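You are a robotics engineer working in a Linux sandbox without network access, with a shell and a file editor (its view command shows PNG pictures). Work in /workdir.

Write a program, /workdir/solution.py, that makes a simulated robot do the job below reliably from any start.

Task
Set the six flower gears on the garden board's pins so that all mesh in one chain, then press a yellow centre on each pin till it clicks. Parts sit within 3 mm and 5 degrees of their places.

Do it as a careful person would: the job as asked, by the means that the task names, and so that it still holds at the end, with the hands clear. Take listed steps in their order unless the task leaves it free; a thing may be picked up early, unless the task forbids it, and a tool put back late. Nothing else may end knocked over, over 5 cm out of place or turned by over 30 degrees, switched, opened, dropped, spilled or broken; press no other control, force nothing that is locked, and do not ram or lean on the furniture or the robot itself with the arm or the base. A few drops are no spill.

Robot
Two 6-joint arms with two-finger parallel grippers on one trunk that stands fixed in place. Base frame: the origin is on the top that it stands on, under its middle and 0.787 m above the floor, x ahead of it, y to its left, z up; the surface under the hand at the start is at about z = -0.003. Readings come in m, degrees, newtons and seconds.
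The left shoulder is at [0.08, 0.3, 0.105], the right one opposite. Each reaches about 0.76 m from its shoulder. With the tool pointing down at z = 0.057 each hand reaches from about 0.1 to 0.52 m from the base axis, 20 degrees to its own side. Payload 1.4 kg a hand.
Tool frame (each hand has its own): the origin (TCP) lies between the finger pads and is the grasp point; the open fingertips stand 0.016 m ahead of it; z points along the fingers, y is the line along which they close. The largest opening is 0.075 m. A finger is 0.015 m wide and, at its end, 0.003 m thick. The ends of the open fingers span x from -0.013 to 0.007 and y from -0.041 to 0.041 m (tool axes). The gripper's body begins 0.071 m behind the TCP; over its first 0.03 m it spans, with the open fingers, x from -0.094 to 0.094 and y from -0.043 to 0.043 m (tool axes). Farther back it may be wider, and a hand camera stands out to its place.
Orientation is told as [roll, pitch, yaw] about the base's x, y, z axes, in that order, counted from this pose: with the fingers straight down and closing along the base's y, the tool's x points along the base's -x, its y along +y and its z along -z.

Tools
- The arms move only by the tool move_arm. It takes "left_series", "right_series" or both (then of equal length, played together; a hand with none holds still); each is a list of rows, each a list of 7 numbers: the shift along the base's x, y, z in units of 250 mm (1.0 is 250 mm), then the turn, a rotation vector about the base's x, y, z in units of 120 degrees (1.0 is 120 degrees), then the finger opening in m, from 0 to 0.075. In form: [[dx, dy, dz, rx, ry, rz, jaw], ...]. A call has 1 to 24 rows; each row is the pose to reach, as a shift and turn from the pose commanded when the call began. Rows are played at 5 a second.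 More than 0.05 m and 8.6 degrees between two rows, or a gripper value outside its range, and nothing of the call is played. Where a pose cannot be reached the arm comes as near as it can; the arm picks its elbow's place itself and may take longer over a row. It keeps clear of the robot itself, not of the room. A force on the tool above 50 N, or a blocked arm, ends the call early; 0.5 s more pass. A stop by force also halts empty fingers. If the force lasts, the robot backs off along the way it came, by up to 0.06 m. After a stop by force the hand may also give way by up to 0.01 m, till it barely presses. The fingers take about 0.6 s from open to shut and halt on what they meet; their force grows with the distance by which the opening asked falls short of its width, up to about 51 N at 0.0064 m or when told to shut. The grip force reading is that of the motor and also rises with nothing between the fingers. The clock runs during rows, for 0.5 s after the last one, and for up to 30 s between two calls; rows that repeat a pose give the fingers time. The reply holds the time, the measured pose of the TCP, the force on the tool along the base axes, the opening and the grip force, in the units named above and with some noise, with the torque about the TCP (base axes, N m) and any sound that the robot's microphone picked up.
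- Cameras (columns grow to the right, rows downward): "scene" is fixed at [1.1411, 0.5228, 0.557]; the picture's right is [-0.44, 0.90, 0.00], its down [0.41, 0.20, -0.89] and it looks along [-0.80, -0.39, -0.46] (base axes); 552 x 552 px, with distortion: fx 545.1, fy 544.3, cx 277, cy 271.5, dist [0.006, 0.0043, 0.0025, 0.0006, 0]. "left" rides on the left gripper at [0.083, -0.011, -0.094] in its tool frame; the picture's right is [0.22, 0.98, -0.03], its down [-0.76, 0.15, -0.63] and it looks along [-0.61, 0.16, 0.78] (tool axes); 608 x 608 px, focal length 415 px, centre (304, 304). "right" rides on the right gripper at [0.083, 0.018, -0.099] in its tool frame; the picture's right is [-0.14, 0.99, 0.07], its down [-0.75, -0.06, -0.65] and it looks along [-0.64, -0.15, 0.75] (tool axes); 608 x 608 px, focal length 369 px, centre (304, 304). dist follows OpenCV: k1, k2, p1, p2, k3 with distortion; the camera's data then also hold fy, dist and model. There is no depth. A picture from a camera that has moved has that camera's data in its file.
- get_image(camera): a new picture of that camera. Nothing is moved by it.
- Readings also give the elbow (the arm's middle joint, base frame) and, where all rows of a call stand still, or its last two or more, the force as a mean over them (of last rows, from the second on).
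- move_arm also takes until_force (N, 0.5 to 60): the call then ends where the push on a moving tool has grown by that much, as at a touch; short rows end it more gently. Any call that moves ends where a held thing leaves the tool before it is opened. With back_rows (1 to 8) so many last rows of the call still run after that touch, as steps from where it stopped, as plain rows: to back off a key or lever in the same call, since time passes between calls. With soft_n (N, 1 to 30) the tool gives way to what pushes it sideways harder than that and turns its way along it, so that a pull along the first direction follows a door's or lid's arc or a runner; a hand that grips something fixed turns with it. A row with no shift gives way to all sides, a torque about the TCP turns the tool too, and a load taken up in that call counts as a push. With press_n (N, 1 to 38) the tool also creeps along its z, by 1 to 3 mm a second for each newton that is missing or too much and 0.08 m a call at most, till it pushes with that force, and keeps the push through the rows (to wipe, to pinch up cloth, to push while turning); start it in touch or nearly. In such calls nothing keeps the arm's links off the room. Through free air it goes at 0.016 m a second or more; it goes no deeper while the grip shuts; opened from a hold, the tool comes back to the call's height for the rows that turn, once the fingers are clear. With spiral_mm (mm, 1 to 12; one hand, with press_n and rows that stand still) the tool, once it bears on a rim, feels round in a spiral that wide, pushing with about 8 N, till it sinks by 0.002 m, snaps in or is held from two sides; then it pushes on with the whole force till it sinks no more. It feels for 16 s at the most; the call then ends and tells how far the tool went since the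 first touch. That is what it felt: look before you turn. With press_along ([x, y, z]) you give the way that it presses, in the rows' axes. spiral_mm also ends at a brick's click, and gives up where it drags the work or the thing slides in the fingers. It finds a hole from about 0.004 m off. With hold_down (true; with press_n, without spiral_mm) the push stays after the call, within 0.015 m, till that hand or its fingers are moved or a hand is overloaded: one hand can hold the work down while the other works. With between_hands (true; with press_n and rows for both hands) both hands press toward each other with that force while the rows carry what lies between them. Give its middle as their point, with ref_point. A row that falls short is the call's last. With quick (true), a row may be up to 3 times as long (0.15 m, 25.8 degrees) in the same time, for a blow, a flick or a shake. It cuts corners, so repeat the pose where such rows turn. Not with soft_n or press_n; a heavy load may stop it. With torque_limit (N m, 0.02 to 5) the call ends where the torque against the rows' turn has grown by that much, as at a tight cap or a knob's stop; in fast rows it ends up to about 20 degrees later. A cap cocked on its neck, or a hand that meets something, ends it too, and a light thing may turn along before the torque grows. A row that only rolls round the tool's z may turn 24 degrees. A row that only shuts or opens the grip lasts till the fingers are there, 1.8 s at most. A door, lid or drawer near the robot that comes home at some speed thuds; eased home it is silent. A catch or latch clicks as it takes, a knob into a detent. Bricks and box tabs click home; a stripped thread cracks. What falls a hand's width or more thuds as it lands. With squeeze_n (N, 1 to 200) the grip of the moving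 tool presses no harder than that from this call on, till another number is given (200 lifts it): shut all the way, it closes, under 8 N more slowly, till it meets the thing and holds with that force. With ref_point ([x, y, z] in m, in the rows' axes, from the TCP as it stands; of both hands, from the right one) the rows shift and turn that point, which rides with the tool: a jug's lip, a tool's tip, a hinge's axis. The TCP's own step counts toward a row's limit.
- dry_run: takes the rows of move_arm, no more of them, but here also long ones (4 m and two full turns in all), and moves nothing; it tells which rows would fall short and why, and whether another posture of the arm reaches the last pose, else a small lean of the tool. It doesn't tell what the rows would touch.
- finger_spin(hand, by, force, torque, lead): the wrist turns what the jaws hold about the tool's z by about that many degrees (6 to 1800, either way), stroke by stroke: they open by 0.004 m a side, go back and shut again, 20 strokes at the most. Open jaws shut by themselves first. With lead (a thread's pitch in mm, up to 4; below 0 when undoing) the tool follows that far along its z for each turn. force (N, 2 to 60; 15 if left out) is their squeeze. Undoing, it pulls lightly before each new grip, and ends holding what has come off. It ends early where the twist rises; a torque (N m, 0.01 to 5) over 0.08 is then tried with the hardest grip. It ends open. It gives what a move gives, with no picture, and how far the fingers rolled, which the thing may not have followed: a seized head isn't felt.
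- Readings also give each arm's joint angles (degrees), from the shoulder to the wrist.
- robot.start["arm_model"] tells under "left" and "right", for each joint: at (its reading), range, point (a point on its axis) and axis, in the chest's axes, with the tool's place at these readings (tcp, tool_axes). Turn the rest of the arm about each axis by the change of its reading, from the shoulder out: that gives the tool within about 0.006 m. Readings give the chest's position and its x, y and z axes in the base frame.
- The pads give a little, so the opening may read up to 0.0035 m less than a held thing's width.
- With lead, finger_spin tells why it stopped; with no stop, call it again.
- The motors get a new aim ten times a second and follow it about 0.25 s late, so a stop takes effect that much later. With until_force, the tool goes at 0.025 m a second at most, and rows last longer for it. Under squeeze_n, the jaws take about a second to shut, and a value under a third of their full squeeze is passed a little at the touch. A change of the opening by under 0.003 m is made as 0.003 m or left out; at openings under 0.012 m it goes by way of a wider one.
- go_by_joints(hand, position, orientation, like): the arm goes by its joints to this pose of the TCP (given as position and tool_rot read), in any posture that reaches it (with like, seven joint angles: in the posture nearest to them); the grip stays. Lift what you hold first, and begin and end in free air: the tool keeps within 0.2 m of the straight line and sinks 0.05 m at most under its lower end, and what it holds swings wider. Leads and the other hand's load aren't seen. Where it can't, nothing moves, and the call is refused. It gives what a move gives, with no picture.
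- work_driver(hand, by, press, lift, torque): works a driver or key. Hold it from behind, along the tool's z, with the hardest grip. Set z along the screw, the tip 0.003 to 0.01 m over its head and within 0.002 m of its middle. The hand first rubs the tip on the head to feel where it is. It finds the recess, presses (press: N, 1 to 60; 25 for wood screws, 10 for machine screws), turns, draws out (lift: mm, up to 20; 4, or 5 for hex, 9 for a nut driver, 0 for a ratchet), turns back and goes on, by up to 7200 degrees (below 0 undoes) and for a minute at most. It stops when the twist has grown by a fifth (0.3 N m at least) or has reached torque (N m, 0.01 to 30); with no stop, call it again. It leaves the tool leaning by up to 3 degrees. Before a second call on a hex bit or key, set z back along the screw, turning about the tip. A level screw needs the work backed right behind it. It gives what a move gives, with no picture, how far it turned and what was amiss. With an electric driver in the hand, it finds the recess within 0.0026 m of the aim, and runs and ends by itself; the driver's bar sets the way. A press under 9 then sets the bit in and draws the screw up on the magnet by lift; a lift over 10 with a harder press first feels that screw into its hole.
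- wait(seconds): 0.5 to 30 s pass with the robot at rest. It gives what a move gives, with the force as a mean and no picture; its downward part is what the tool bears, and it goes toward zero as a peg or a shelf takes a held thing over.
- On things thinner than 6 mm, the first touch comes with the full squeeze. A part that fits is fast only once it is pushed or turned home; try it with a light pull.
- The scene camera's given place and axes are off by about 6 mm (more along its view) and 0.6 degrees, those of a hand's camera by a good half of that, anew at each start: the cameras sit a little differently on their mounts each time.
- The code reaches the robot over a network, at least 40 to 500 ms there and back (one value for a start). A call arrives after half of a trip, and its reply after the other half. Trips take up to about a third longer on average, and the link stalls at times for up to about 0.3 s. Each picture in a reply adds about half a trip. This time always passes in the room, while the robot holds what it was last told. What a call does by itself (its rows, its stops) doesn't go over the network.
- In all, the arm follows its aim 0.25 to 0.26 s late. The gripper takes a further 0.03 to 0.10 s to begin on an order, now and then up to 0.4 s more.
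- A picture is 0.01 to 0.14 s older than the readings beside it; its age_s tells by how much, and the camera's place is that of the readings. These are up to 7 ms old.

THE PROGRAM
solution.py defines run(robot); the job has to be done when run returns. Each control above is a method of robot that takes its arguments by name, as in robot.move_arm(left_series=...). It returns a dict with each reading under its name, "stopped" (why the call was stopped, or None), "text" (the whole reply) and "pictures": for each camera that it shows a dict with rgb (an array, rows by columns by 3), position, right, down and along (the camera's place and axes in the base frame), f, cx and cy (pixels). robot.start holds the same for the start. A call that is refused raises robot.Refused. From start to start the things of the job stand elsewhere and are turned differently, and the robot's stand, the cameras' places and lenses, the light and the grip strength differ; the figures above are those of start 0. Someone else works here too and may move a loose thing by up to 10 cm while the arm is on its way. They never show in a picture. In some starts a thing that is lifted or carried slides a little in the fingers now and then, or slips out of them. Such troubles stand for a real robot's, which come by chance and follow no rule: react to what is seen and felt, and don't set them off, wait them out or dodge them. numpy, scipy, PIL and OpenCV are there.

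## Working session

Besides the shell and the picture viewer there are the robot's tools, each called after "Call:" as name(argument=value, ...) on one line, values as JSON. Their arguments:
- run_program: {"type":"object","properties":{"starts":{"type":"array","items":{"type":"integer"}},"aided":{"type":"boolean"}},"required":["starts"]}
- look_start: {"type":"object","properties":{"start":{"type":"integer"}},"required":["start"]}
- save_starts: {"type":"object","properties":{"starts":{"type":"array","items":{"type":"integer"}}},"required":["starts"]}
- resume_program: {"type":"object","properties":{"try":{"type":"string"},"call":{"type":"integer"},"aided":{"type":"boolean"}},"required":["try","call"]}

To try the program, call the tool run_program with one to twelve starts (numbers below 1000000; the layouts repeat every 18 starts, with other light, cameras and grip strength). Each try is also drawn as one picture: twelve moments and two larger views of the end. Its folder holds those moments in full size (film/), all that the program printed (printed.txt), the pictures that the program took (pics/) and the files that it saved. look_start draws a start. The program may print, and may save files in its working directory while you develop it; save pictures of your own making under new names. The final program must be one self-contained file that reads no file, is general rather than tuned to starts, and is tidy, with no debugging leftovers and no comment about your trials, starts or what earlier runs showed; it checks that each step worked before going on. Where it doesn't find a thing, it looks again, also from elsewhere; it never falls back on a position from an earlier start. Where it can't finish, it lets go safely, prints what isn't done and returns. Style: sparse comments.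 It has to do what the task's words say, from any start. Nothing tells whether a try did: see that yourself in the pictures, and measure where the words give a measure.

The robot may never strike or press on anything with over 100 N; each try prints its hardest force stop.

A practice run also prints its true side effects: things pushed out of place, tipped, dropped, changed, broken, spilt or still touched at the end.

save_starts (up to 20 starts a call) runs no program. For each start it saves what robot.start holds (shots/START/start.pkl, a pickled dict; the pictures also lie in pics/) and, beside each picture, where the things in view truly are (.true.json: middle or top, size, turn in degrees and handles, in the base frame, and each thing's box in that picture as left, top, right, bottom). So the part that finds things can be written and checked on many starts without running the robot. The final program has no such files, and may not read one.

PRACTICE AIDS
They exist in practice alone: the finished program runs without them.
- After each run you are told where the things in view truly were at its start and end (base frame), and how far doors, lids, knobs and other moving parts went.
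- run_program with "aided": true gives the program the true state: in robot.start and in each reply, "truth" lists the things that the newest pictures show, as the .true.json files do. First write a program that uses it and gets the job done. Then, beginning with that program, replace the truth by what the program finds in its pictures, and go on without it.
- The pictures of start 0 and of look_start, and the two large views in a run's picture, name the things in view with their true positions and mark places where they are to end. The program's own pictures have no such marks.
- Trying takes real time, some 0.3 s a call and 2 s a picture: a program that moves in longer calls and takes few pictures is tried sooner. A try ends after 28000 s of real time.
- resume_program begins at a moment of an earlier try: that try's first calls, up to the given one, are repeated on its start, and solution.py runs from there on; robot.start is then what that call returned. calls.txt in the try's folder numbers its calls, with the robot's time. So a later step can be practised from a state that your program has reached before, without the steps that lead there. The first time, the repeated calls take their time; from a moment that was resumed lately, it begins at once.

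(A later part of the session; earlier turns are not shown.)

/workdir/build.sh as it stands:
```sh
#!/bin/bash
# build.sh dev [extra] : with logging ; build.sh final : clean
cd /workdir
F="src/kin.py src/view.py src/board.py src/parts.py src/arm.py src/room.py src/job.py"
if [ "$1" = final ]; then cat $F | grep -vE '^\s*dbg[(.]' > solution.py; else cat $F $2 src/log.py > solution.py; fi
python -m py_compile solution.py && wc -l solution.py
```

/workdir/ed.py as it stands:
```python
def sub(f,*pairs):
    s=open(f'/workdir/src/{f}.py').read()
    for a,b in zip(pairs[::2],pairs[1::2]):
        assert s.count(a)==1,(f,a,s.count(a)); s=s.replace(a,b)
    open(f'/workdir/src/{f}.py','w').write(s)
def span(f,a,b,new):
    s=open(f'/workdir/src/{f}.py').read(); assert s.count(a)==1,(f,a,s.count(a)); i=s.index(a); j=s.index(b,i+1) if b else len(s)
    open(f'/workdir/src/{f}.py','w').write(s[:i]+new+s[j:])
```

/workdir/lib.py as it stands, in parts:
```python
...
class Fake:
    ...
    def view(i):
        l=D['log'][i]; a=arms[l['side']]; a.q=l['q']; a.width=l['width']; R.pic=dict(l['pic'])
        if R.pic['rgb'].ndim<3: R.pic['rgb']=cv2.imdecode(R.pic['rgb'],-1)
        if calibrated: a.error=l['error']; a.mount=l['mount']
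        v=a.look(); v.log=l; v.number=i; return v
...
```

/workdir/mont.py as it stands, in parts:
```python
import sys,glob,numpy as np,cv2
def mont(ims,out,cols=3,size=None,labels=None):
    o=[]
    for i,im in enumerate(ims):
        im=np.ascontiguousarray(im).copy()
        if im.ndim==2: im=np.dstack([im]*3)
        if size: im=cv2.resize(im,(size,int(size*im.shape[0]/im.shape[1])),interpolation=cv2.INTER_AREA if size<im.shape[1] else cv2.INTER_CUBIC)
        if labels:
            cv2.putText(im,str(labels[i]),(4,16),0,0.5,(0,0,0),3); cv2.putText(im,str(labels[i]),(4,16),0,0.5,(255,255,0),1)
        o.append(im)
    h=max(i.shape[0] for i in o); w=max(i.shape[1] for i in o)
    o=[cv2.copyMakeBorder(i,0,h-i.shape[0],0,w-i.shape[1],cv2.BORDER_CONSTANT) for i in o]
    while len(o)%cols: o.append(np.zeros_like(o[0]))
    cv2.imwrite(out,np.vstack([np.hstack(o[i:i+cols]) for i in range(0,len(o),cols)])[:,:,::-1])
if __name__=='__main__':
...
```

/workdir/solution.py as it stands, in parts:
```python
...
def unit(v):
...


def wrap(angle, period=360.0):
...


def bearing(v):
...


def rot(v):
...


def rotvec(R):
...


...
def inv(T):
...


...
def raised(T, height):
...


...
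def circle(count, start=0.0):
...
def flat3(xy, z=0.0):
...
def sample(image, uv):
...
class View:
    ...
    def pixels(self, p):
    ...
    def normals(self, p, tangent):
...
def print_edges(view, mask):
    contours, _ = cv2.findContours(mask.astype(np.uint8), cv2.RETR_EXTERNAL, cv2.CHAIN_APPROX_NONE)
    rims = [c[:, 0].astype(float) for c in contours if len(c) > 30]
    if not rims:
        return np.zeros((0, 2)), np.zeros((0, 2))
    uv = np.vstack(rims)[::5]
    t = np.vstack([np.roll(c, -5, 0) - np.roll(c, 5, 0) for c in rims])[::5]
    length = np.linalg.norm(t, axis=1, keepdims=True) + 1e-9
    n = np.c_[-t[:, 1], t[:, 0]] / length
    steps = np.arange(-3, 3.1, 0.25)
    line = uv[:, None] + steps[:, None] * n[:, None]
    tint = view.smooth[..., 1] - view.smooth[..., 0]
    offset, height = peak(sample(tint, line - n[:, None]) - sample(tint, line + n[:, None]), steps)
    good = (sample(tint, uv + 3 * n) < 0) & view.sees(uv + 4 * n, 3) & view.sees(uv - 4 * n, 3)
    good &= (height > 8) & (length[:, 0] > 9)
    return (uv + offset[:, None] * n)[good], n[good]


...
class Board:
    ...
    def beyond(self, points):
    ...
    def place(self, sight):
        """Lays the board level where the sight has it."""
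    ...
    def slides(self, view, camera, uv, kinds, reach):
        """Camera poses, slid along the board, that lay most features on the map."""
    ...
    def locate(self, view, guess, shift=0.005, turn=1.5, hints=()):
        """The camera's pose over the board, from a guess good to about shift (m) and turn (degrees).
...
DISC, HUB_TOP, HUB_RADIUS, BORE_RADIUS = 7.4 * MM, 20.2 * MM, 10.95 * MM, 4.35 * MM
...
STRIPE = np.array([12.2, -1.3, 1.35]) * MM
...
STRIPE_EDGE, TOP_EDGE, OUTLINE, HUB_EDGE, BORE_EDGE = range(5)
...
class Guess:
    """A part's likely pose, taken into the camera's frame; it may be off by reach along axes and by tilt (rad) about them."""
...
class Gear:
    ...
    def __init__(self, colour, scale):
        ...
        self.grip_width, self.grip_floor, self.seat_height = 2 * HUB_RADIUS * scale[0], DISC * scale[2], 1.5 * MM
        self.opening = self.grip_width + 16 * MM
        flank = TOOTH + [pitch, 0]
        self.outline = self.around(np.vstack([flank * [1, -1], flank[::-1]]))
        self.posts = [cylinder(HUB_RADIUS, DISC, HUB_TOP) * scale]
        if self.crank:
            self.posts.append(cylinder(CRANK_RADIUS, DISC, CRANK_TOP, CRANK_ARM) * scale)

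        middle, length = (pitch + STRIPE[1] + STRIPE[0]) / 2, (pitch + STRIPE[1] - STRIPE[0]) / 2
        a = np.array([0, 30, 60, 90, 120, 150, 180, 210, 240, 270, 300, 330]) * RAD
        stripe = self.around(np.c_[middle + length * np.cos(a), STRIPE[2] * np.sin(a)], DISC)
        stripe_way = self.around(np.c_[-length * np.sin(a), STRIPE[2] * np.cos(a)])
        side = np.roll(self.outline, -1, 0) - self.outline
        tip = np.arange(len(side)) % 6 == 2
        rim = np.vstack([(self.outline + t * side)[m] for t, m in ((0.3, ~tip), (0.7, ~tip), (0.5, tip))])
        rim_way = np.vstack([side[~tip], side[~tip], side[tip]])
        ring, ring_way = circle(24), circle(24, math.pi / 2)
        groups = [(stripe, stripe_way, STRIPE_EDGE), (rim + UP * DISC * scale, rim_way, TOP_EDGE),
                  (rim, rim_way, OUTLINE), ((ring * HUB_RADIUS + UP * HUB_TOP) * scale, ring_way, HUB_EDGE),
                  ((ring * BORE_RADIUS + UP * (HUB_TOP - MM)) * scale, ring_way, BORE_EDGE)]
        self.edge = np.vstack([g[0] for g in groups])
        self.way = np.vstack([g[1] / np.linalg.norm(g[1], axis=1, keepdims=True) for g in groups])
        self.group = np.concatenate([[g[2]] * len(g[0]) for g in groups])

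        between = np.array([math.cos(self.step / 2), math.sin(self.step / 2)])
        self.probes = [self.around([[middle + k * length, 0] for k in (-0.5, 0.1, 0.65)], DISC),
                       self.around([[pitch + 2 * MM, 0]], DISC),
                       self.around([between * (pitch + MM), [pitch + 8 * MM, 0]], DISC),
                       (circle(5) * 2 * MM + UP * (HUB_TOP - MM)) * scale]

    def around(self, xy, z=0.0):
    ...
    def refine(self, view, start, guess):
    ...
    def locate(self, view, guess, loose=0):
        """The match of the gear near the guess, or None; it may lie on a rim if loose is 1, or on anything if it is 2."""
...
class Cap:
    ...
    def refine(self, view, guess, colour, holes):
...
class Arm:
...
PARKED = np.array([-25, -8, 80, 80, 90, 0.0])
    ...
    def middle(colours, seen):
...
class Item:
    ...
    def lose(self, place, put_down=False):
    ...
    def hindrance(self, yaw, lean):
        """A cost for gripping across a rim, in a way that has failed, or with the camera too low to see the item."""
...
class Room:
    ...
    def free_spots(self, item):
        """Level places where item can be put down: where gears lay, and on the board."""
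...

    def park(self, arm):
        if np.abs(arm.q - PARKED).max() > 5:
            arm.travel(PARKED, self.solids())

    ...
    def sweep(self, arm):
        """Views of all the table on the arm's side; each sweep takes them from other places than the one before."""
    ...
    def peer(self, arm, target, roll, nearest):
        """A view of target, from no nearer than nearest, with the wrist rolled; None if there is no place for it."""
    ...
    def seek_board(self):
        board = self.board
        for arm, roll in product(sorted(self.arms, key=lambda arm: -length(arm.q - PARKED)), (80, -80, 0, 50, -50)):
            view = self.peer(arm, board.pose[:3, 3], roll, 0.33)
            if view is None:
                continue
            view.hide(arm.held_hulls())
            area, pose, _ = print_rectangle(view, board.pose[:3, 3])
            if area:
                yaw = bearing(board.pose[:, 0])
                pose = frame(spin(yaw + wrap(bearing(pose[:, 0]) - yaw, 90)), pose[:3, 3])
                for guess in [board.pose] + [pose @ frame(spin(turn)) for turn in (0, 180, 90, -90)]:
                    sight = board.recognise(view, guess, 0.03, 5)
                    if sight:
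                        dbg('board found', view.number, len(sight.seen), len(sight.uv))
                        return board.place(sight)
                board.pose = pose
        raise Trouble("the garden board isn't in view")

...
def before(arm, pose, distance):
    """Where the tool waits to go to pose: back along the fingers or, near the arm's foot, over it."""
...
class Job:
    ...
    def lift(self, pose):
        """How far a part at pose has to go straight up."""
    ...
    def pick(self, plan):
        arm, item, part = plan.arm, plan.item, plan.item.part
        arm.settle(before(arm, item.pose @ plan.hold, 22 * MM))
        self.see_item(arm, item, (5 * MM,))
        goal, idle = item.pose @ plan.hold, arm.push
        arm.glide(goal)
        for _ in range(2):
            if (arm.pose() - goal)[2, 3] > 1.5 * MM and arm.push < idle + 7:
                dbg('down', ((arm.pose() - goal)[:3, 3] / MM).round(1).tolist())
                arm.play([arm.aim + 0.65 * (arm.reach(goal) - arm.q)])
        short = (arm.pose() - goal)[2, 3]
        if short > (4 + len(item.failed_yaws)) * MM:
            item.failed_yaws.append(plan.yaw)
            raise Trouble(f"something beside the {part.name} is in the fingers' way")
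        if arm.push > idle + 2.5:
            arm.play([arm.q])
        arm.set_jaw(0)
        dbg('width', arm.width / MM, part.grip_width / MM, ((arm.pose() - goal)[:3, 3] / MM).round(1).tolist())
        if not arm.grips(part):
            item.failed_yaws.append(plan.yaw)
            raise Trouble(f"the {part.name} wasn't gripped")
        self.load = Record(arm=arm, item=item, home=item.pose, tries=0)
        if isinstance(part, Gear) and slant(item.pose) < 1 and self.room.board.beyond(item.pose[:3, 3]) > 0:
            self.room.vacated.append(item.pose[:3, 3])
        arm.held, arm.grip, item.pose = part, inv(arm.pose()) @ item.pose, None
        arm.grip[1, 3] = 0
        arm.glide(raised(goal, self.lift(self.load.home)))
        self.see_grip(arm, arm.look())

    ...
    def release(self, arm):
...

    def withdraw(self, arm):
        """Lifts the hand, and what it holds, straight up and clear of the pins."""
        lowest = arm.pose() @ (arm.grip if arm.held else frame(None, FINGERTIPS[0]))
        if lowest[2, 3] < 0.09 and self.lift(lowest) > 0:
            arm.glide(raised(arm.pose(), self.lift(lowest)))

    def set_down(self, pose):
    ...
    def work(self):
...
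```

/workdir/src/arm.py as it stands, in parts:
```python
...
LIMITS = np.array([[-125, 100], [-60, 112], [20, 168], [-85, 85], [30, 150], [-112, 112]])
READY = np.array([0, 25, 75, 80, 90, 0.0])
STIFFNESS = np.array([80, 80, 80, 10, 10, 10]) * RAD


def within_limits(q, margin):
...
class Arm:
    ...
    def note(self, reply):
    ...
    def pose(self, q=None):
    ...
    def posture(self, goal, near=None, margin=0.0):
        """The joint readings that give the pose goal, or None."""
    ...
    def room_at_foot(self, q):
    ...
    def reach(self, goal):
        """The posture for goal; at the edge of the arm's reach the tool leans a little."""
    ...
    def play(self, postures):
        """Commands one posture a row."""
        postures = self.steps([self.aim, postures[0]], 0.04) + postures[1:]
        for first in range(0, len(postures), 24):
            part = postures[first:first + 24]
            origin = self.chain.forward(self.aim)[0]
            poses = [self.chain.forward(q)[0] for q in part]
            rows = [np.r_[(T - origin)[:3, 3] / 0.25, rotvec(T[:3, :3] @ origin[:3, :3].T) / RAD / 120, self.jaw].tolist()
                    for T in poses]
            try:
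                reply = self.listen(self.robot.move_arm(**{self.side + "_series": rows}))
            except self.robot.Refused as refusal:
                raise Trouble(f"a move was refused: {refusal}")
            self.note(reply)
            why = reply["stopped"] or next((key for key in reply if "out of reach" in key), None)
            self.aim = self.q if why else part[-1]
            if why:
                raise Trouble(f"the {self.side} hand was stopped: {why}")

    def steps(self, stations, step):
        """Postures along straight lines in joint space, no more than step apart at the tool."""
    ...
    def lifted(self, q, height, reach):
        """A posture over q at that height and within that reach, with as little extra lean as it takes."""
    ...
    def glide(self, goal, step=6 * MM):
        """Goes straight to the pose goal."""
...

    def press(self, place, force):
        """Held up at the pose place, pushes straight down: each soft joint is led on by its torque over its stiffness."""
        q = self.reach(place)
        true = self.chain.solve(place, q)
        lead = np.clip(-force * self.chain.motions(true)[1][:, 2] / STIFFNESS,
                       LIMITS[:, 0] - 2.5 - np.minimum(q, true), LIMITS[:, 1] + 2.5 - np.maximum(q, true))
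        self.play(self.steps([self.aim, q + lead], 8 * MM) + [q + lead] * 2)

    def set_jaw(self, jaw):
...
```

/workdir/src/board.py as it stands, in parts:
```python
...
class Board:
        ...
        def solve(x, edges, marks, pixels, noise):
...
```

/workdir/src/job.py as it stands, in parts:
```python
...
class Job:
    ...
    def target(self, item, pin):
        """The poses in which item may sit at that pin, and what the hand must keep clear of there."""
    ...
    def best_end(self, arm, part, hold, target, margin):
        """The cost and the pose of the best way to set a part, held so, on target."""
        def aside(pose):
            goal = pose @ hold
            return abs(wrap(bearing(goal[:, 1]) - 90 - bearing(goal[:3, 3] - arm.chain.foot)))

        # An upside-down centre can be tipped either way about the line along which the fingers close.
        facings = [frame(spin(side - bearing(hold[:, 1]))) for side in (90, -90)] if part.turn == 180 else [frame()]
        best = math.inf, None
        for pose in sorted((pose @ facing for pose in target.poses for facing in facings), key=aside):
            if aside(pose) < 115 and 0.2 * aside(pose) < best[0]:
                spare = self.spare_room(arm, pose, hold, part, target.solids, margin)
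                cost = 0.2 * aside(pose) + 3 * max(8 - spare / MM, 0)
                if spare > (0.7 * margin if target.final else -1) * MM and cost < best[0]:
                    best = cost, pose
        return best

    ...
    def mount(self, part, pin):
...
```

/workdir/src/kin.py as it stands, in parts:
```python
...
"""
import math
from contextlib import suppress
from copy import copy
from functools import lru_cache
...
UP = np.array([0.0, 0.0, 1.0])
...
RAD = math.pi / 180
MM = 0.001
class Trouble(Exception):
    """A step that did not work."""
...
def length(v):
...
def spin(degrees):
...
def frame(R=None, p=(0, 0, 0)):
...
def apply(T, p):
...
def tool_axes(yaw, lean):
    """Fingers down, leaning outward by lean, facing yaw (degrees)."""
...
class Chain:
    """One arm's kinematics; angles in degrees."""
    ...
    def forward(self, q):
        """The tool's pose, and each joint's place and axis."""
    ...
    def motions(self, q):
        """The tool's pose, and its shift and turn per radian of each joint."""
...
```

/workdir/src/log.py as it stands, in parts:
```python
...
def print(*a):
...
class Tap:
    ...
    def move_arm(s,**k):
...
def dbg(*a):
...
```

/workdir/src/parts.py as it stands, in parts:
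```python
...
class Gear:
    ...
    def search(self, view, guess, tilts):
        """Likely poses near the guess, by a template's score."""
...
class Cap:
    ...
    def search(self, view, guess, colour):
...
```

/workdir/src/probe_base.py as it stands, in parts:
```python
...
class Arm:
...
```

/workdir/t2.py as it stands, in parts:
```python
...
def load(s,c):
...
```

```bash
cd /workdir && cat > t68.py <<'E'
from lib import *
out=[]
for r in sorted(glob.glob('runs/02[3-9]_*')):
    D=pickle.load(open(r+'/log.pkl','rb')); R=Fake(D['start']); A={s:Arm(R,s) for s in('left','right')}
    for m in D['moves']:
        a=A[m['side']]; bad=any('out of reach' in k for k in m['reply'])
        v=a.room_at_foot(m['aim'])
        if v<0.004 and not bad:
            T=a.chain.forward(m['aim'])[0]; c=apply(T,a.mount[:3,3])-a.chain.foot
            out.append((round(v/MM,1),r[5:],m['call'],m['tag'].split('/')[-1],m['side'],'cam r,z',round(length(c[:2])/MM),round(c[2]/MM),'tcp',round(length((T[:3,3]-a.chain.foot)[:2])/MM),round(T[2,3]/MM),round(m['load'][2])))
out.sort(); print(len(out),A['left'].chain.foot)
for o in out[:25]: print(*o)
E
python t68.py; cat src/probe_base.py | head -40
```

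```text
55 [0.06 0.3  0.  ]
-5.6 029_start149 172 glide left cam r,z 91 140 tcp 157 45 6
-5.3 029_start149 323 press left cam r,z 94 125 tcp 162 31 23
-4.4 029_start147 371 set_jaw left cam r,z 94 135 tcp 200 69 13
-4.4 029_start149 322 press left cam r,z 94 133 tcp 162 38 16
-3.4 029_start149 319 glide left cam r,z 92 145 tcp 160 50 9
-3.2 029_start149 321 press left cam r,z 93 140 tcp 162 46 12
-3.1 028_start149 494 press left cam r,z 96 125 tcp 164 31 24
-2.8 028_start149 195 glide left cam r,z 95 134 tcp 162 38 6
-2.7 028_start149 493 press left cam r,z 96 133 tcp 163 38 18
-2.7 029_start149 174 press left cam r,z 92 146 tcp 159 50 3
-2.7 029_start149 175 set_jaw left cam r,z 92 146 tcp 159 50 0
-2.4 026_start131 311 press left cam r,z 91 151 tcp 162 50 10
-2.2 026_start131 309 glide left cam r,z 89 156 tcp 159 55 6
-2.1 028_start149 490 glide left cam r,z 93 147 tcp 159 51 10
-1.8 028_start149 492 press left cam r,z 95 141 tcp 162 46 14
-1.5 029_start149 324 press left cam r,z 92 149 tcp 161 55 0
-1.5 029_start149 325 set_jaw left cam r,z 92 149 tcp 161 55 1
-0.6 029_start147 372 glide left cam r,z 94 147 tcp 201 81 4
-0.4 024_start113 356 press left cam r,z 99 125 tcp 163 31 23
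-0.3 024_start115 152 glide left cam r,z 100 110 tcp 177 29 1
-0.3 024_start115 153 set_jaw left cam r,z 100 110 tcp 177 29 1
-0.3 028_start149 495 press left cam r,z 93 150 tcp 160 55 4
-0.3 028_start149 496 set_jaw left cam r,z 93 150 tcp 160 55 0
-0.1 028_start149 197 press left cam r,z 97 139 tcp 163 44 2
-0.1 028_start149 198 set_jaw left cam r,z 97 139 tcp 163 44 0
from scipy.spatial.transform import Rotation

import pickle
class Arm:
    def __init__(s, robot, side):
        s.robot, s.side = robot, side
        s.chain = Chain(robot.start["arm_model"][side], np.array(robot.start["chest position"]))
        s.jaw = 0.075
        s.log=[]
        s.note(robot.start)
    def note(s, r):
        s.r=r
        s.T = frame(Rotation.from_euler('xyz', r[s.side+'_tool_rot'], degrees=True).as_matrix() @ FINGERS_DOWN, r[s.side+'_position'])
        s.q = np.array(r[s.side+'_joint angles'])[Chain.JOINTS]
        s.width = r[s.side+'_width']; s.force=np.array(r[s.side+'_contact_force'])
        return r
    def shift(s, d, w=(0,0,0), jaw=None, step=0.03, hold=0, **kw):
        if jaw is not None: s.jaw=jaw
        d=np.asarray(d,float); w=np.asarray(w,float)
        n = max(1, math.ceil(np.linalg.norm(d)/step), math.ceil(np.linalg.norm(w)/RAD/7))
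        n=min(n,24-hold)
        rows=[[*map(float,d*k/n/0.25), *map(float,w*k/n/RAD/120), s.jaw] for k in range(1,n+1)]
        rows+= [rows[-1]]*hold
        r=s.note(s.robot.move_arm(**{s.side+'_series':rows}, **kw))
        extra={k:v for k,v in r.items() if not (k.startswith('left_') or k.startswith('right_') or k.startswith('chest') or k in('text','time','truth','pictures') or 'allow a turn' in k) and v is not None}
        if extra: print('   extra',extra)
        return r
    def goto(s, T, **kw):
        return s.shift(T[:3,3]-s.T[:3,3], rotvec(T[:3,:3]@s.T[:3,:3].T), **kw)
    def pose(s, p, lean, dyaw=0):
        yaw=math.degrees(math.atan2(p[1]-s.chain.foot[1], p[0]-s.chain.foot[0]))
        return frame(tool_axes(yaw+dyaw,lean),p)
    def look(s, tag='', cam=None):
        r=s.robot.get_image(camera=cam or s.side)
        s.log.append(dict(tag=tag,pic=r['pictures'][cam or s.side],T=s.T.copy(),q=s.q.copy(),width=s.width,truth=r.get('truth'),side=s.side))
        return s.log[-1]
def find(r,name):
    return [t for t in r['truth'] if t['name'].startswith(name)]
```

```bash
cd /workdir && cat > src/probe6.py <<'E'

def run(robot):
    job=Job(robot); dbg.job=job; a=job.arms[1]; r0=robot.r
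    def show(tag,r):
        a.note(r); T=a.chain.forward(a.q)[0]
        print(tag,'r',round(length((T[:3,3]-a.chain.foot)[:2])/MM),'z',round(T[2,3]/MM),'room',round(a.room_at_foot(a.q)/MM),r['stopped'],[v for k,v in r.items() if 'reach' in k])
    way=spin(-75)[:,0]
    def rows(n,d): return [[*(way*d*k/0.25),0,0,0,0.03] for k in range(1,n+1)]
    def resync():
        r=a.reply
        try: show('joints',robot.go_by_joints(hand='right',position=r['right_position'],orientation=r['right_tool_rot'],like=r['right_joint angles']))
        except robot.Refused as e: print('refused',e)
        a.aim=a.q
    a.jaw=0.03
    up=a.posture(frame(tool_axes(-75,30),a.chain.foot+way*0.3+UP*0.25))
    a.play(a.steps([a.aim,a.lifted(a.q,0.25,1),up],0.03))
    for n,d,sync in ((20,-.01,0),(5,-.04,0),(5,-.04,1)):
        q=a.posture(frame(tool_axes(-75,30),a.chain.foot+way*0.3+UP*0.05))
        a.play(a.steps([a.aim,q],0.02)+[q]*2); show('start',a.reply)
        show('in',robot.move_arm(right_series=rows(n,d)))
        if sync: resync()
        else: show('zero',robot.move_arm(right_series=rows(2,0)))
        show('out100',robot.move_arm(right_series=rows(5,.02)+rows(5,.02)[-1:]*3))
        resync()
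        show('zero',robot.move_arm(right_series=rows(2,0)))
E
./build.sh dev src/probe6.py
```

```text
2108 solution.py
```

Call:
run_program(starts=[1], aided=true)

```text
start 1: the program ran to its end; ended at 31 s after 19 calls; force stops 0; side effects: none; picture: runs/030_start1/film.png
truly, at the start (base frame, m): garden board middle [0.462, 0.067, 0.024], turned -1.0 degrees; red flower gear middle [0.448, 0.444, 0.017], turned -26.0 degrees; blue flower gear middle [0.531, -0.078, 0.006], turned 12.0 degrees; orange flower gear middle [0.433, -0.286, 0.011], turned -19.0 degrees; white flower gear middle [0.424, 0.306, 0.011], turned -62.0 degrees; pink flower gear middle [0.361, 0.443, 0.011], turned -35.0 degrees; purple flower gear middle [0.32, -0.275, 0.011], turned 92.0 degrees; flower centre middle [0.427, 0.356, 0.009], turned -151.0 degrees; flower centre middle [0.342, 0.556, 0.005], turned 120.0 degrees; flower centre middle [0.324, 0.344, 0.009], turned -165.0 degrees; flower centre middle [0.361, -0.221, 0.009], turned 71.0 degrees; flower centre middle [0.379, -0.168, 0.009], turned -50.0 degrees; flower centre middle [0.334, -0.13, 0.009], turned 173.0 degrees; activity tray middle [0.374, -0.228, 0.002], turned -93.0 degrees; activity tray middle [0.394, 0.387, 0.002], turned -90.0 degrees; toothpaste tube middle [0.198, 0.149, 0.067], turned -132.0 degrees
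truly, at the end (base frame, m): garden board middle [0.462, 0.067, 0.024], turned -1.0 degrees; red flower gear middle [0.448, 0.444, 0.017], turned -26.0 degrees; blue flower gear middle [0.531, -0.078, 0.006], turned 12.0 degrees; orange flower gear middle [0.433, -0.286, 0.011], turned -19.0 degrees; white flower gear middle [0.424, 0.306, 0.011], turned -62.0 degrees; pink flower gear middle [0.361, 0.443, 0.011], turned -35.0 degrees; purple flower gear middle [0.32, -0.275, 0.011], turned 92.0 degrees; flower centre middle [0.427, 0.356, 0.009], turned -151.0 degrees; flower centre middle [0.342, 0.556, 0.005], turned 120.0 degrees; flower centre middle [0.324, 0.344, 0.009], turned -165.0 degrees; flower centre middle [0.361, -0.221, 0.009], turned 71.0 degrees; flower centre middle [0.379, -0.168, 0.009], turned -50.0 degrees; flower centre middle [0.334, -0.13, 0.009], turned 173.0 degrees; activity tray middle [0.394, 0.387, 0.002], turned -90.0 degrees; toothpaste tube middle [0.198, 0.149, 0.067], turned -132.0 degrees; purple pyjama top middle [0.489, -0.601, -0.001], its own corners (two of the hem, then the upper outer ends) [[0.237, -0.407, -0.002], [0.221, -0.771, 0.0], [0.603, -0.881, -0.001], [0.628, -0.332, -0.001]], the middle of its top edge [0.712, -0.611, -0.002], 100% lying open
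start r 306 z 54 room 83 None []
in r 217 z 57 room -6 None ["row 10 (row 10: the arm would meet the robot's body; short by 0.009 m and 0.0 degrees)"]
zero r 217 z 57 room -6 None []
out100 r 311 z 54 room 88 None []
joints r 310 z 54 room 88 None []
zero r 310 z 54 room 88 None []
start r 307 z 54 room 84 None []
in r 217 z 54 room -6 None ["row 3 (row 3: the arm would meet the robot's body; short by 0.028 m and 0.0 degrees)"]
zero r 216 z 54 room -6 None []
out100 r 308 z 54 room 85 None []
joints r 307 z 54 room 85 None []
zero r 308 z 54 room 85 None []
start r 306 z 54 room 83 None []
in r 216 z 58 room -6 None ["row 3 (row 3: the arm would meet the robot's body; short by 0.028 m and 0.0 degrees)"]
joints r 216 z 57 room -7 None []
out100 r 312 z 56 room 89 None []
joints r 312 z 56 room 89 None []
zero r 312 z 56 room 89 None []
```

```bash
cd /workdir && python - <<'E'
from ed import *
sub('kin','import math\n','import math\nimport re\n')
sub('arm','''            why = reply["stopped"] or next((key for key in reply if "out of reach" in key), None)
            self.aim = self.q if why else part[-1]
            if why:
                raise Trouble(f"the {self.side} hand was stopped: {why}")
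''','''            self.aim = self.q if reply["stopped"] else self.last_aim([self.aim] + part, reply["text"])
            if reply["stopped"] or "out of reach" in reply["text"]:
                raise Trouble(f"the {self.side} hand was stopped: {reply['stopped'] or 'out of reach'}")

    def last_aim(self, postures, text):
        """The posture that stands commanded after a call; a row that fell short has ended it."""
        short = re.search(r"row (\\d+):.*?short by ([\\d.]+) m", text)
        if not short:
            return postures[-1]
        a, b = postures[int(short[1]) - 1:][:2]
        return b + (a - b) * min(float(short[2]) / (length((self.pose(a) - self.pose(b))[:3, 3]) + 1e-6), 1)
''','''    def press(self, place, force):
        """Held up at the pose place, pushes straight down: each soft joint is led on by its torque over its stiffness."""
        q = self.reach(place)
        true = self.chain.solve(place, q)
        lead = np.clip(-force * self.chain.motions(true)[1][:, 2] / STIFFNESS,
                       LIMITS[:, 0] - 2.5 - np.minimum(q, true), LIMITS[:, 1] + 2.5 - np.maximum(q, true))
        self.play(self.steps([self.aim, q + lead], 8 * MM) + [q + lead] * 2)
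''','''    def pressing(self, place, force):
        """The aim that pushes straight down at the pose place: each soft joint leads by its torque over its stiffness."""
        q = self.reach(place)
        true = self.chain.solve(place, q)
        return q + np.clip(-force * self.chain.motions(true)[1][:, 2] / STIFFNESS,
                           LIMITS[:, 0] - 2.5 - np.minimum(q, true), LIMITS[:, 1] + 2.5 - np.maximum(q, true))

    def press(self, place, force):
        way = self.steps([self.aim, self.pressing(place, force)], 8 * MM)
        way = [q for q in way if self.room_at_foot(q) > -FOOT_SLACK] or [self.aim]
        self.play(way + way[-1:] * 2)
''','''STIFFNESS = np.array([80, 80, 80, 10, 10, 10]) * RAD
''','''STIFFNESS = np.array([80, 80, 80, 10, 10, 10]) * RAD
FOOT_SLACK = 11 * MM
''')
sub('job','''                cost = 0.2 * aside(pose) + 3 * max(8 - spare / MM, 0)
                if spare > (0.7 * margin if target.final else -1) * MM and cost < best[0]:
                    best = cost, pose
''','''                if spare > (0.7 * margin if target.final else -1) * MM:
                    cost = 0.2 * aside(pose) + 3 * max(8 - spare / MM, 0)
                    if target.final and isinstance(part, Cap):
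                        cost -= 5 * min(arm.room_at_foot(arm.pressing(pose @ hold, 34)) + FOOT_SLACK, 0) / MM
                    best = min(best, (cost, pose), key=lambda option: option[0])
''')
E
cat > t69.py <<'E'
from lib import *
out=[]
for r in sorted(glob.glob('runs/02[3-8]_*')):
    D=pickle.load(open(r+'/log.pkl','rb')); A={s:Chain(D['start']['arm_model'][s],np.array(D['start']['chest position'])) for s in('left','right')}
    for m in D['moves']:
        if m['jaw']==0 and m['tag'].endswith(('pick/glide','withdraw/glide')):
            c=A[m['side']]; out.append(((c.forward(m['aim'])[0]-c.forward(m['q'])[0])[2,3]/MM,m['load'][2],r[5:],m['call']))
out.sort(); print(len(out),np.percentile([o[0] for o in out],[5,50,90,99]),np.percentile([o[1] for o in out],[0,1,50,99]))
for o in out[-6:]: print(o)
E
python t69.py; cat t26.py
```

```text
762 [-3.12  4.79  7.59 10.2 ] [-2.9  -2.1  -0.8   0.54]
(np.float64(10.27253301234704), np.float64(-1.6), '027_start144', 367)
(np.float64(10.41712490319341), np.float64(-0.2), '027_start145', 357)
(np.float64(10.52545928168766), np.float64(-1.8), '026_start141', 77)
(np.float64(10.727894964451783), np.float64(-1.6), '023_start105', 81)
(np.float64(11.652701658067976), np.float64(-1.2), '025_start117', 359)
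(np.float64(12.305304323385446), np.float64(-0.8), '028_start150', 236)
from lib import *
from dump import things
PINS=flat3(np.array([[103,-34],[67,17],[28,-10],[-7,25],[-48,-12],[-98,30]])*MM)
dbg.note=lambda view,**k: view.log.update(k)
def mk(part,P):
    i=Item(part); i.pose=P; return i
def world(s):
    start=pickle.load(open(f'shots/{s}/start.pkl','rb')); job=Job(Fake(start)); room=job.room; T=things(s)
    t=[t for t in T if t['name']=='garden board'][0]; S=t['size'][0]/0.3; room.table=t['foot_top_z'][0]
    b=room.board=Board(frame(spin(t['yaw']),[*t['centre'][:2],room.table+0.025]),S); b.pins=PINS*S; b.colours=('purple','pink','white','orange','blue','red')
    room.gears=[Gear(c,b.part_scale()) for c in b.colours]; room.cap=Cap(b.part_scale())
    for t in T:
        if 'size' not in t: continue
        n=t['name']; P=frame(spin(t.get('yaw',0)),[*t['centre'][:2],t['foot_top_z'][0]])
        if 'flower gear' in n: room.items.append(mk(room.gears[b.colours.index(n.split()[0])],P))
        elif n=='flower centre': room.items.append(mk(room.cap,P))
        elif t['size'][2]>0.06 and n!='garden board': room.clutter.append(solid(t['centre'],t['foot_top_z'][1]+0.02,0.01,np.array(t['size'][:2])/2,t['yaw']))
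    return job
def tell(job,kind,pin):
    t=time.time()
    try: p=job.best_plan(kind,pin)
    except Trouble: return None,'FAIL(%.0fs)'%(time.time()-t)
    return p,'%s%d/%d'%(p.text[0][0],p.text[1],p.text[2])+('' if p.final else 'D%d(%.0fs)'%(slant(p.end)+.5,time.time()-t))
if __name__=='__main__':
  VERB[0]=0; rng=np.random.default_rng(0)
  for s in map(int,sys.argv[1:]):
    job=world(s); room=job.room; o=[]; t0=time.time()
    for pin,g in enumerate(room.gears):
        it=[i for i in room.items if i.part is g]
        if not it: it=[mk(g,None)]; room.items+=it; o.append('?')
        else: o.append(tell(job,g,pin)[1]); room.vacated.append(it[0].pose[:3,3])
        it[0].seat=inv(room.board.pose)@job.target(it[0],pin).poses[0]; job.gears[pin]=it[0]
    o.append('|')
    caps=[i for i in room.items if i.part is room.cap]
    for pin in range(len(caps)-1):
        p,t=tell(job,room.cap,pin); o.append(t)
        if p: p.item.seat=inv(room.board.pose)@job.target(p.item,pin).poses[0]; job.caps[pin]=p.item
        else: break
    left=[i for i in caps if i.seat is None]; it=left[0]; room.items=[i for i in room.items if i not in left[1:]]
    for turn in (1,2,3):
        o.append('|')
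        while True:
            xy=np.array([rng.uniform(.2,.58),rng.uniform(-.45,.55),room.table])
            if room.board.beyond(xy)>0.03: break
        it.part=room.cap.forms[turn]; it.pose=frame(spin(rng.uniform(0,360)),xy); o.append(str(xy[:2].round(2)))
        for k in range(5):
            P=it.pose; p,t=tell(job,room.cap,5); o.append(t)
            if not p: it.pose=P; o.append(str((P[:3,3].round(3),len(room.free_spots(it)),len(job.holds(it,0)))))
            if not p or p.final: break
            if slant(p.end)>30: it.part=room.cap.forms[int(it.part.turn>90)]; it.pose=frame(spin(bearing(p.end[:,1])-90),flat3(p.end[:3,3],room.table+.005 if room.board.beyond(p.end[:3,3])>0 else room.board.pose[2,3]))
            else: it.pose=p.end
    print(s,' '.join(o),'%.0fs'%(time.time()-t0),flush=True)
```

```bash
cd /workdir && grep -c "last_aim" src/arm.py && python - <<'E'
from ed import *
sub('job','''        arm.glide(raised(goal, self.lift(self.load.home)))
''','''        self.hoist(arm, raised(goal, self.lift(self.load.home)))
''','''    def withdraw(self, arm):
''','''    def hoist(self, arm, goal):
        arm.glide(goal)
        if arm.held and (goal - arm.pose())[2, 3] > 18 * MM:
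            item = self.load.item
            item.lose((arm.pose() @ arm.grip)[:3, 3])
            self.release(arm)
            raise Trouble(f"the {item.part.name} is stuck")

    def withdraw(self, arm):
''','''            arm.glide(raised(arm.pose(), self.lift(lowest)))
''','''            self.hoist(arm, raised(arm.pose(), self.lift(lowest)))
''')
E
(python t26.py 5 23 3 21 2 20 > v/p1.txt 2>&1 & python t26.py 41 59 7 4 9 11 > v/p2.txt 2>&1; wait); cut -d'|' -f1,2 v/p1.txt v/p2.txt; ./build.sh final; awk 'length>120 {print FILENAME": "FNR": "length}' solution.py | wc -l; for f in kin view board parts arm room job; do grep -nvE '^\s*dbg[(.]' src/$f.py | awk -v f=$f '{l=$0; sub(/^[0-9]+:/,"",l); if(length(l)>120) print f":"$0}'; done
```

```text
2
5 l5/0 l10/0 l0/-15 l0/-15 l0/-15 l0/0 | l0/15 l0/0 l0/-30 l0/0 l0/0 
23 l5/0 l10/0 l0/-15 l0/-15 l0/-15 l0/0 | l0/-15 l0/0 l0/0 l0/0 l0/-60 
3 l30/0 l20/0 l0/0 l40/0 l0/15 l0/-15 | l5/0 l0/0 l0/0 l15/0 l0/0 
21 l30/0 l20/0 l0/0 l40/0 l0/15 l0/-15 | l10/0 l15/0 l15/0 l0/0 l0/0 
2 r5/30 l0/0 l0/0 r30/0 l0/-45 l0/60 | r5/0 l0/0 l0/0 l0/15 l0/0 
20 r5/-15 l0/0 l0/0 r30/0 l0/45 l0/60 | r5/0 l0/0 l0/0 l0/30 l0/0 
41 l5/0 l10/0 l0/-15 l0/-15 l0/0 l0/0 | l0/-60 l0/-15 l0/0 l0/0 l0/0 
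59 l5/0 l10/0 l0/-15 l0/-15 l0/-15 l0/0 | l0/0 l0/-15 l0/0 l0/0 l0/-60 
7 r30/0 l10/30 l0/0 r20/0 r10/-15 l0/45 | r30/0 l10/45 l5/0 l0/45 r10/0 
4 l0/0 r5/0 r0/-60 l0/0 l10/0 r0/75 | l0/0 l0/0 l0/0 r0/0 r0/0 
9 l25/0 l25/-15 l10/15 r35/-15 l0/15 l0/0 | l25/0 l15/0 l10/0 l5/0 r20/0 
11 r0/0 l15/30 l15/0 r15/0 r25/0 l30/15 | r0/0 r5/0 l10/0 r15/0 l15/0 
2030 solution.py
46
board:102:        middle = np.vstack([self.marks[sight.index], sight.view.on_plane(sight.edges[0][::20], 0, sight.camera)]).mean(0)
board:107:        """Takes the pins from the map and gives each the gear that its neighbours' distances call for, in chain order."""
board:291:                best = Record(view=view, camera=camera, cov=cov, edges=edges, uv=uv, kinds=kinds, seen=seen, index=index)
board:302:        fresh = np.setdiff1d(np.arange(len(sight.uv)), self.match_marks(sight.view, sight.camera, sight.uv, sight.kinds, 4)[0])
parts:24:    """A part's likely pose, taken into the camera's frame; it may be off by reach along axes and by tilt (rad) about them."""
parts:122:            found.append(best(level @ frame(rot(tilt), UP * self.radius * length(tilt)), spins, guess.shifts(1.6 * MM, reach)))
parts:155:            for kind, image in ((STRIPE_EDGE, stripes), (BORE_EDGE, -view.val), (OUTLINE, colour if self.hue else None)):
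parts:177:        """The match of the gear near the guess, or None; it may lie on a rim if loose is 1, or on anything if it is 2."""
parts:179:        on_rim, steep = np.vstack([circle(8) * slope, circle(4) * slope / 2]), np.vstack([circle(9) * 0.35, circle(12) * 0.55])
parts:225:        lines = pose[:3, 3] + MM * (5 * UP + out * np.arange(9, 22)[:, None, None] + np.cross(UP, out) * np.arange(-27, 28, 3)[:, None])
parts:240:        return points, *view.normals(apply(pose, points), unit(np.roll(points, -1, 0) - np.roll(points, 1, 0)) @ pose[:3, :3].T)
parts:245:        uv = view.pixels(middle + shifts)[:, None] + (uv - view.pixels(middle)) * (middle[2] / (middle + shifts)[:, 2, None, None])
parts:247:        across, along = (length(sample(view.smooth, uv - g) - sample(view.smooth, uv + g)) for g in (gap, gap[:, ::-1] * [1, -1]))
parts:282:            filled *= np.interp(sample(holes, view.pixels(apply(body, circle(6) * 2 * MM))).mean(), (0.15, 0.4), (0.6, 1.1))
parts:295:        others = [form.refine(view, Guess(view, first.pose @ frame(spin(yaw)), (8 * MM, 8 * MM, 3 * MM), self.rocking), *images)
parts:297:        return max(filter(None, [first] + others), key=lambda m: m.quality * (1 if m.part is self else m.seen * min(m.quality + 0.1, 0.9)))
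arm:117:            rows = [np.r_[(T - origin)[:3, 3] / 0.25, rotvec(T[:3, :3] @ origin[:3, :3].T) / RAD / 120, self.jaw].tolist()
arm:197:        postures = [q + (over - q) * up + wobble * np.array([1, 0, 1, 1.5, 1.5, 1.5]) + self.trim for up, wobble in course]
arm:202:        """The aim that pushes straight down at the pose place: each soft joint leads by its torque over its stiffness."""
room:119:        """The point under place on which a part would lie: on a seated gear, on the board, or on the table or a tray."""
room:122:        return flat3(place, max(discs, default=self.board.pose[2, 3] if self.board.beyond(place) < 0 else self.table + 0.003))
room:135:        hulls = [apply(pose, hull) for other, pose in self.placed([item]) if other.kind is item.kind for hull in other.part.hulls()]
room:174:        for farther, aside, lean, sideways in product((0, 0.05, 0.1, 0.16, 0.24), (0, 0.25, -0.25), range(0, 41, 10), (0.2, 0)):
room:243:            return np.r_[(poses / doubt)[:, 2:5].ravel(), slides[:, [0, 1, 5]].ravel()], np.r_[y, np.ravel(firsts) / 0.004]
room:305:            taken += [item.pose for item in loose if part is self.cap and item.kind is not part and item.pose is not None]
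room:312:                    item = min(mine, key=lambda i: 9 if i.last_place is None else length(i.last_place - option.pose[:3, 3]))
room:324:            for arm in sorted(self.arms, key=lambda arm: -length(arm.q - PARKED) if place is None else length(place - arm.chain.foot)):
room:325:                more = self.sweep(arm) if place is None else list(filter(None, [self.peer(arm, place, r, 0.28) for r in (-80, 80)]))
room:358:        views += filter(None, [self.peer(arm, spot, roll, 0.33) for arm in self.arms[::-1] for roll in (-100, -65, 65, 100)])
room:384:                self.clutter.append(solid(centre, self.table + np.percentile(heights[cell], 70), 0.006, np.array(size) / 2, angle))
job:53:        poses = [board.pose @ frame(spin(phase + a), board.pins[pin] + UP * part.seat_height) for a in np.arange(0, 359, step)]
job:57:        """Targets on the way to the pin: they tip a fallen centre toward upright, or bring a part to a handier place."""
job:61:        spots = sorted(self.room.free_spots(item), key=lambda s: abs(length(s - foot) - 0.27) + 2 * (s[2] - self.room.table))
job:64:                yaws = bearing(spot - foot) + (np.array([-90, 90, -70, 70, -110, 110]) if part.turn else np.arange(0, 360, 30))
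job:66:                yield Record(poses=[frame(spin(yaw), spot) @ tipped for yaw in yaws], solids=solids, final=False, tip=tip)
job:69:        """The arm's clearance with that hold on a part at pose; minus one where it can't reach there and lift from there."""
job:107:                    cost = abs(lean) + 0.15 * abs(wrap(yaw - bearing(way))) + 20 * length(way) + 3 * max(8 - spare / MM, 0)
job:108:                    cost += item.hindrance(yaw, lean) + part.crank * max(abs(wrap(yaw - own)) - 140, 0) * (0.1 + lean / 50)
job:168:            match = part.locate(view, Guess(view, item.pose, (reach, reach, 5 * MM), part.rocking if loose else 0.03), loose)
job:192:        near, far = ((3, 0.5, 2 * free), (0.02, 0.04, 0.02), 0.45), ((12, 0.5, 6 * free), (0.05, 0.3 * free, 0.05), 0.55)
job:194:            match = part.locate(view, Guess(view, pose, np.array(reach) * MM, free * np.array(tilt), axes), reach[2] > 2)
job:216:        view.hide([apply(inv(guess) @ i.seat, h) for i in self.room.items if i.seat is not None for h in i.part.hulls()])
job:217:        sight = board.locate(view, guess, hints=[(gear.seat[:3, 3], (inv(view.pose) @ pose)[:3, 3]) for gear, pose in gears])
job:270:                item.walls += [old for old in was.walls if look and all(abs(wrap(old - new)) > 45 for new in item.walls)]
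job:320:            arm.play([arm.reach(frame(None, way * r * MM) @ entered) + arm.trim for r in (3, 5, 7, 0) for way in circle(6)])
job:326:                arm.glide(raised(goal @ arm.grip @ frame(rot(UP * turn * part.step)) @ inv(arm.grip), -(5 + 8 * twist) * MM), 4 * MM)
```

```bash
cd /workdir && cp -r src src_old7 && cp solution.py v/before.py && python - <<'E'
from ed import *
def wrapat(f,marks):
    """break the unique line holding left+right between them, aligning with the innermost open bracket"""
    p=f'/workdir/src/{f}.py'; L=open(p).read().split('\n')
    for left,right in marks:
        k=[i for i,l in enumerate(L) if left+' '+right in l and not l.strip().startswith('dbg')]
        assert len(k)==1,(f,left,right,k)
        l=L[k[0]]; cut=l.index(left+' '+right)+len(left); st=[]
        for i,c in enumerate(l[:cut]):
            if c in '([{': st.append(i)
            elif c in ')]}' and st: st.pop()
        assert st,(f,left)
        L[k[0]:k[0]+1]=[l[:cut],' '*(st[-1]+1)+l[cut+1:]]
    open(p,'w').write('\n'.join(L))
sub('board','"""Takes the pins from the map and gives each the gear that its neighbours\' distances call for, in chain order."""',
 '"""Takes the pins from the map, in chain order, and gives each the gear that their distances call for."""')
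sub('parts','''"""A part's likely pose, taken into the camera's frame; it may be off by reach along axes and by tilt (rad) about them."""''',
 '''"""A part's likely pose in the camera's frame; it may be off by reach along axes and by tilt (rad) about them."""''',
 '''"""The match of the gear near the guess, or None; it may lie on a rim if loose is 1, or on anything if it is 2."""''',
 '''"""The gear's match near the guess, or None; it may lie on a rim if loose is 1, on anything if it is 2."""''')
sub('arm','''"""The aim that pushes straight down at the pose place: each soft joint leads by its torque over its stiffness."""''',
 '''"""The aim that pushes straight down at place: each soft joint leads by its torque over its stiffness."""''')
sub('room','''"""The point under place on which a part would lie: on a seated gear, on the board, or on the table or a tray."""''',
 '''"""The point under place where a part would lie: on a seated gear, the board, the table or a tray."""''')
sub('job','''"""Targets on the way to the pin: they tip a fallen centre toward upright, or bring a part to a handier place."""''',
 '''"""Targets on the way to the pin: they tip a fallen centre up, or bring a part to a handier place."""''',
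 '''"""The arm's clearance with that hold on a part at pose; minus one where it can't reach there and lift from there."""''',
 '''"""The arm's clearance with that hold on a part at pose; minus one where it can't reach it and lift it."""''')
wrapat('board',[('self.marks[sight.index],','sight.view.on_plane'),('cov=cov, edges=edges,','uv=uv'),('np.arange(len(sight.uv)),','self.match_marks')])
wrapat('parts',[('UP * self.radius * length(tilt)),','spins, guess'),('(BORE_EDGE, -view.val),','(OUTLINE'),('np.arange(9, 22)[:, None, None]','+ np.cross'),
 ('return points, *view.normals(apply(pose, points),','unit('),('sample(view.smooth, uv + g))','for g in'),('circle(6) * 2 * MM))).mean(),','(0.15'),
 ('[first] + others),','key=')])
wrapat('arm',[('/ 0.25,','rotvec('),('+ self.trim','for up, wobble')])
wrapat('room',[('if other.kind is item.kind','for hull in'),('(0, 0.25, -0.25),','range(0, 41'),('taken += [item.pose for item in loose','if part is self.cap'),
 ('self.peer(arm, spot, roll, 0.33)','for arm in'),('np.percentile(heights[cell], 70), 0.006,','np.array(size)')])
wrapat('job',[('UP * part.seat_height)','for a in'),('self.room.free_spots(item),','key='),('for i in self.room.items if i.seat is not None','for h in'),
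 ('[old for old in was.walls','if look'),('@ entered) + arm.trim','for r in')])
E
./build.sh final; python - <<'E'
import ast
def norm(p):
    t=ast.parse(open(p).read())
    for n in ast.walk(t):
        if isinstance(n,(ast.FunctionDef,ast.ClassDef,ast.Module)) and ast.get_docstring(n): n.body[0].value.value=''
    return ast.dump(t)
print('same tree:',norm('/workdir/solution.py')==norm('/workdir/v/before.py'))
E
cp solution.py v/before.py; python - <<'E'
from ed import *
sub('parts','''        on_rim, steep = np.vstack([circle(8) * slope, circle(4) * slope / 2]), np.vstack([circle(9) * 0.35, circle(12) * 0.55])
''','''        on_rim = np.vstack([circle(8) * slope, circle(4) * slope / 2])
        steep = np.vstack([circle(9) * 0.35, circle(12) * 0.55])
''','''        uv = view.pixels(middle + shifts)[:, None] + (uv - view.pixels(middle)) * (middle[2] / (middle + shifts)[:, 2, None, None])
''','''        zoom = middle[2] / (middle + shifts)[:, 2, None, None]
        uv = view.pixels(middle + shifts)[:, None] + (uv - view.pixels(middle)) * zoom
''','''        others = [form.refine(view, Guess(view, first.pose @ frame(spin(yaw)), (8 * MM, 8 * MM, 3 * MM), self.rocking), *images)
''','''        reach = (8 * MM, 8 * MM, 3 * MM)
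        others = [form.refine(view, Guess(view, first.pose @ frame(spin(yaw)), reach, self.rocking), *images)
''','''        middle, length = (pitch + STRIPE[1] + STRIPE[0]) / 2, (pitch + STRIPE[1] - STRIPE[0]) / 2
        a = np.array([0, 30, 60, 90, 120, 150, 180, 210, 240, 270, 300, 330]) * RAD
        stripe = self.around(np.c_[middle + length * np.cos(a), STRIPE[2] * np.sin(a)], DISC)
        stripe_way = self.around(np.c_[-length * np.sin(a), STRIPE[2] * np.cos(a)])
''','''        middle, half = (pitch + STRIPE[1] + STRIPE[0]) / 2, (pitch + STRIPE[1] - STRIPE[0]) / 2
        a = np.arange(0, 360, 30) * RAD
        stripe = self.around(np.c_[middle + half * np.cos(a), STRIPE[2] * np.sin(a)], DISC)
        stripe_way = self.around(np.c_[-half * np.sin(a), STRIPE[2] * np.cos(a)])
''','middle + k * length, 0]','middle + k * half, 0]')
sub('board','''    length = np.linalg.norm(t, axis=1, keepdims=True) + 1e-9
    n = np.c_[-t[:, 1], t[:, 0]] / length
''','''    n = unit(np.c_[-t[:, 1], t[:, 0]])
''','(length[:, 0] > 9)','(length(t) >= 9)')
sub('room','''        return flat3(place, max(discs, default=self.board.pose[2, 3] if self.board.beyond(place) < 0 else self.table + 0.003))
''','''        level = self.board.pose[2, 3] if self.board.beyond(place) < 0 else self.table + 0.003
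        return flat3(place, max(discs, default=level))
''','''            return np.r_[(poses / doubt)[:, 2:5].ravel(), slides[:, [0, 1, 5]].ravel()], np.r_[y, np.ravel(firsts) / 0.004]
''','''            data = np.r_[(poses / doubt)[:, 2:5].ravel(), slides[:, [0, 1, 5]].ravel()]
            return data, np.r_[y, np.ravel(firsts) / 0.004]
''','''                    item = min(mine, key=lambda i: 9 if i.last_place is None else length(i.last_place - option.pose[:3, 3]))
''','''                    place = option.pose[:3, 3]
                    item = min(mine, key=lambda i: math.inf if i.last_place is None else length(i.last_place - place))
''','''            for arm in sorted(self.arms, key=lambda arm: -length(arm.q - PARKED) if place is None else length(place - arm.chain.foot)):
                more = self.sweep(arm) if place is None else list(filter(None, [self.peer(arm, place, r, 0.28) for r in (-80, 80)]))
                if more:
                    views += more
''','''            for arm in self.handiest(place):
                more = self.sweep(arm) if place is None else [self.peer(arm, place, roll, 0.28) for roll in (-80, 80)]
                if any(more):
                    views += filter(None, more)
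''','''product(sorted(self.arms, key=lambda arm: -length(arm.q - PARKED)), (80''','''product(self.handiest(), (80''',
'''    def park(self, arm):
''','''    def handiest(self, place=None):
        """The arms, led by the one nearest to place or, with no place, the one that is out at work."""
        if place is None:
            return sorted(self.arms, key=lambda arm: -length(arm.q - PARKED))
        return sorted(self.arms, key=lambda arm: length(place - arm.chain.foot))

    def park(self, arm):
''')
sub('job','''                yaws = bearing(spot - foot) + (np.array([-90, 90, -70, 70, -110, 110]) if part.turn else np.arange(0, 360, 30))
''','''                yaws = (-90, 90, -70, 70, -110, 110) if part.turn else range(0, 360, 30)
''','''                yield Record(poses=[frame(spin(yaw), spot) @ tipped for yaw in yaws], solids=solids, final=False, tip=tip)
''','''                poses = [frame(spin(bearing(spot - foot) + yaw), spot) @ tipped for yaw in yaws]
                yield Record(poses=poses, solids=solids, final=False, tip=tip)
''','''                    cost = abs(lean) + 0.15 * abs(wrap(yaw - bearing(way))) + 20 * length(way) + 3 * max(8 - spare / MM, 0)
                    cost += item.hindrance(yaw, lean) + part.crank * max(abs(wrap(yaw - own)) - 140, 0) * (0.1 + lean / 50)
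''','''                    cost = abs(lean) + 0.15 * abs(wrap(yaw - bearing(way))) + 20 * length(way)
                    cost += 3 * max(8 - spare / MM, 0) + item.hindrance(yaw, lean)
                    cost += part.crank * max(abs(wrap(yaw - own)) - 140, 0) * (0.1 + lean / 50)
''','''            match = part.locate(view, Guess(view, item.pose, (reach, reach, 5 * MM), part.rocking if loose else 0.03), loose)
''','''            guess = Guess(view, item.pose, (reach, reach, 5 * MM), part.rocking if loose else 0.03)
            match = part.locate(view, guess, loose)
''','''        near, far = ((3, 0.5, 2 * free), (0.02, 0.04, 0.02), 0.45), ((12, 0.5, 6 * free), (0.05, 0.3 * free, 0.05), 0.55)
''','''        near = (3, 0.5, 2 * free), (0.02, 0.04, 0.02), 0.45
        far = (12, 0.5, 6 * free), (0.05, 0.3 * free, 0.05), 0.55
''','''            match = part.locate(view, Guess(view, pose, np.array(reach) * MM, free * np.array(tilt), axes), reach[2] > 2)
''','''            guess = Guess(view, pose, np.array(reach) * MM, free * np.array(tilt), axes)
            match = part.locate(view, guess, reach[2] > 2)
''','''        sight = board.locate(view, guess, hints=[(gear.seat[:3, 3], (inv(view.pose) @ pose)[:3, 3]) for gear, pose in gears])
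''','''        hints = [(gear.seat[:3, 3], (inv(view.pose) @ pose)[:3, 3]) for gear, pose in gears]
        sight = board.locate(view, guess, hints=hints)
''','''                arm.glide(raised(goal @ arm.grip @ frame(rot(UP * turn * part.step)) @ inv(arm.grip), -(5 + 8 * twist) * MM), 4 * MM)
''','''                turned = goal @ arm.grip @ frame(rot(UP * turn * part.step)) @ inv(arm.grip)
                arm.glide(raised(turned, -(5 + 8 * twist) * MM), 4 * MM)
''')
E
./build.sh final; awk 'length>120 {print FNR": "length": "$0}' solution.py; grep -nE "dbg|traceback|pickle|truth|open\(" solution.py; ./build.sh dev
```

```text
2052 solution.py
same tree: True
2070 solution.py
2146 solution.py
```

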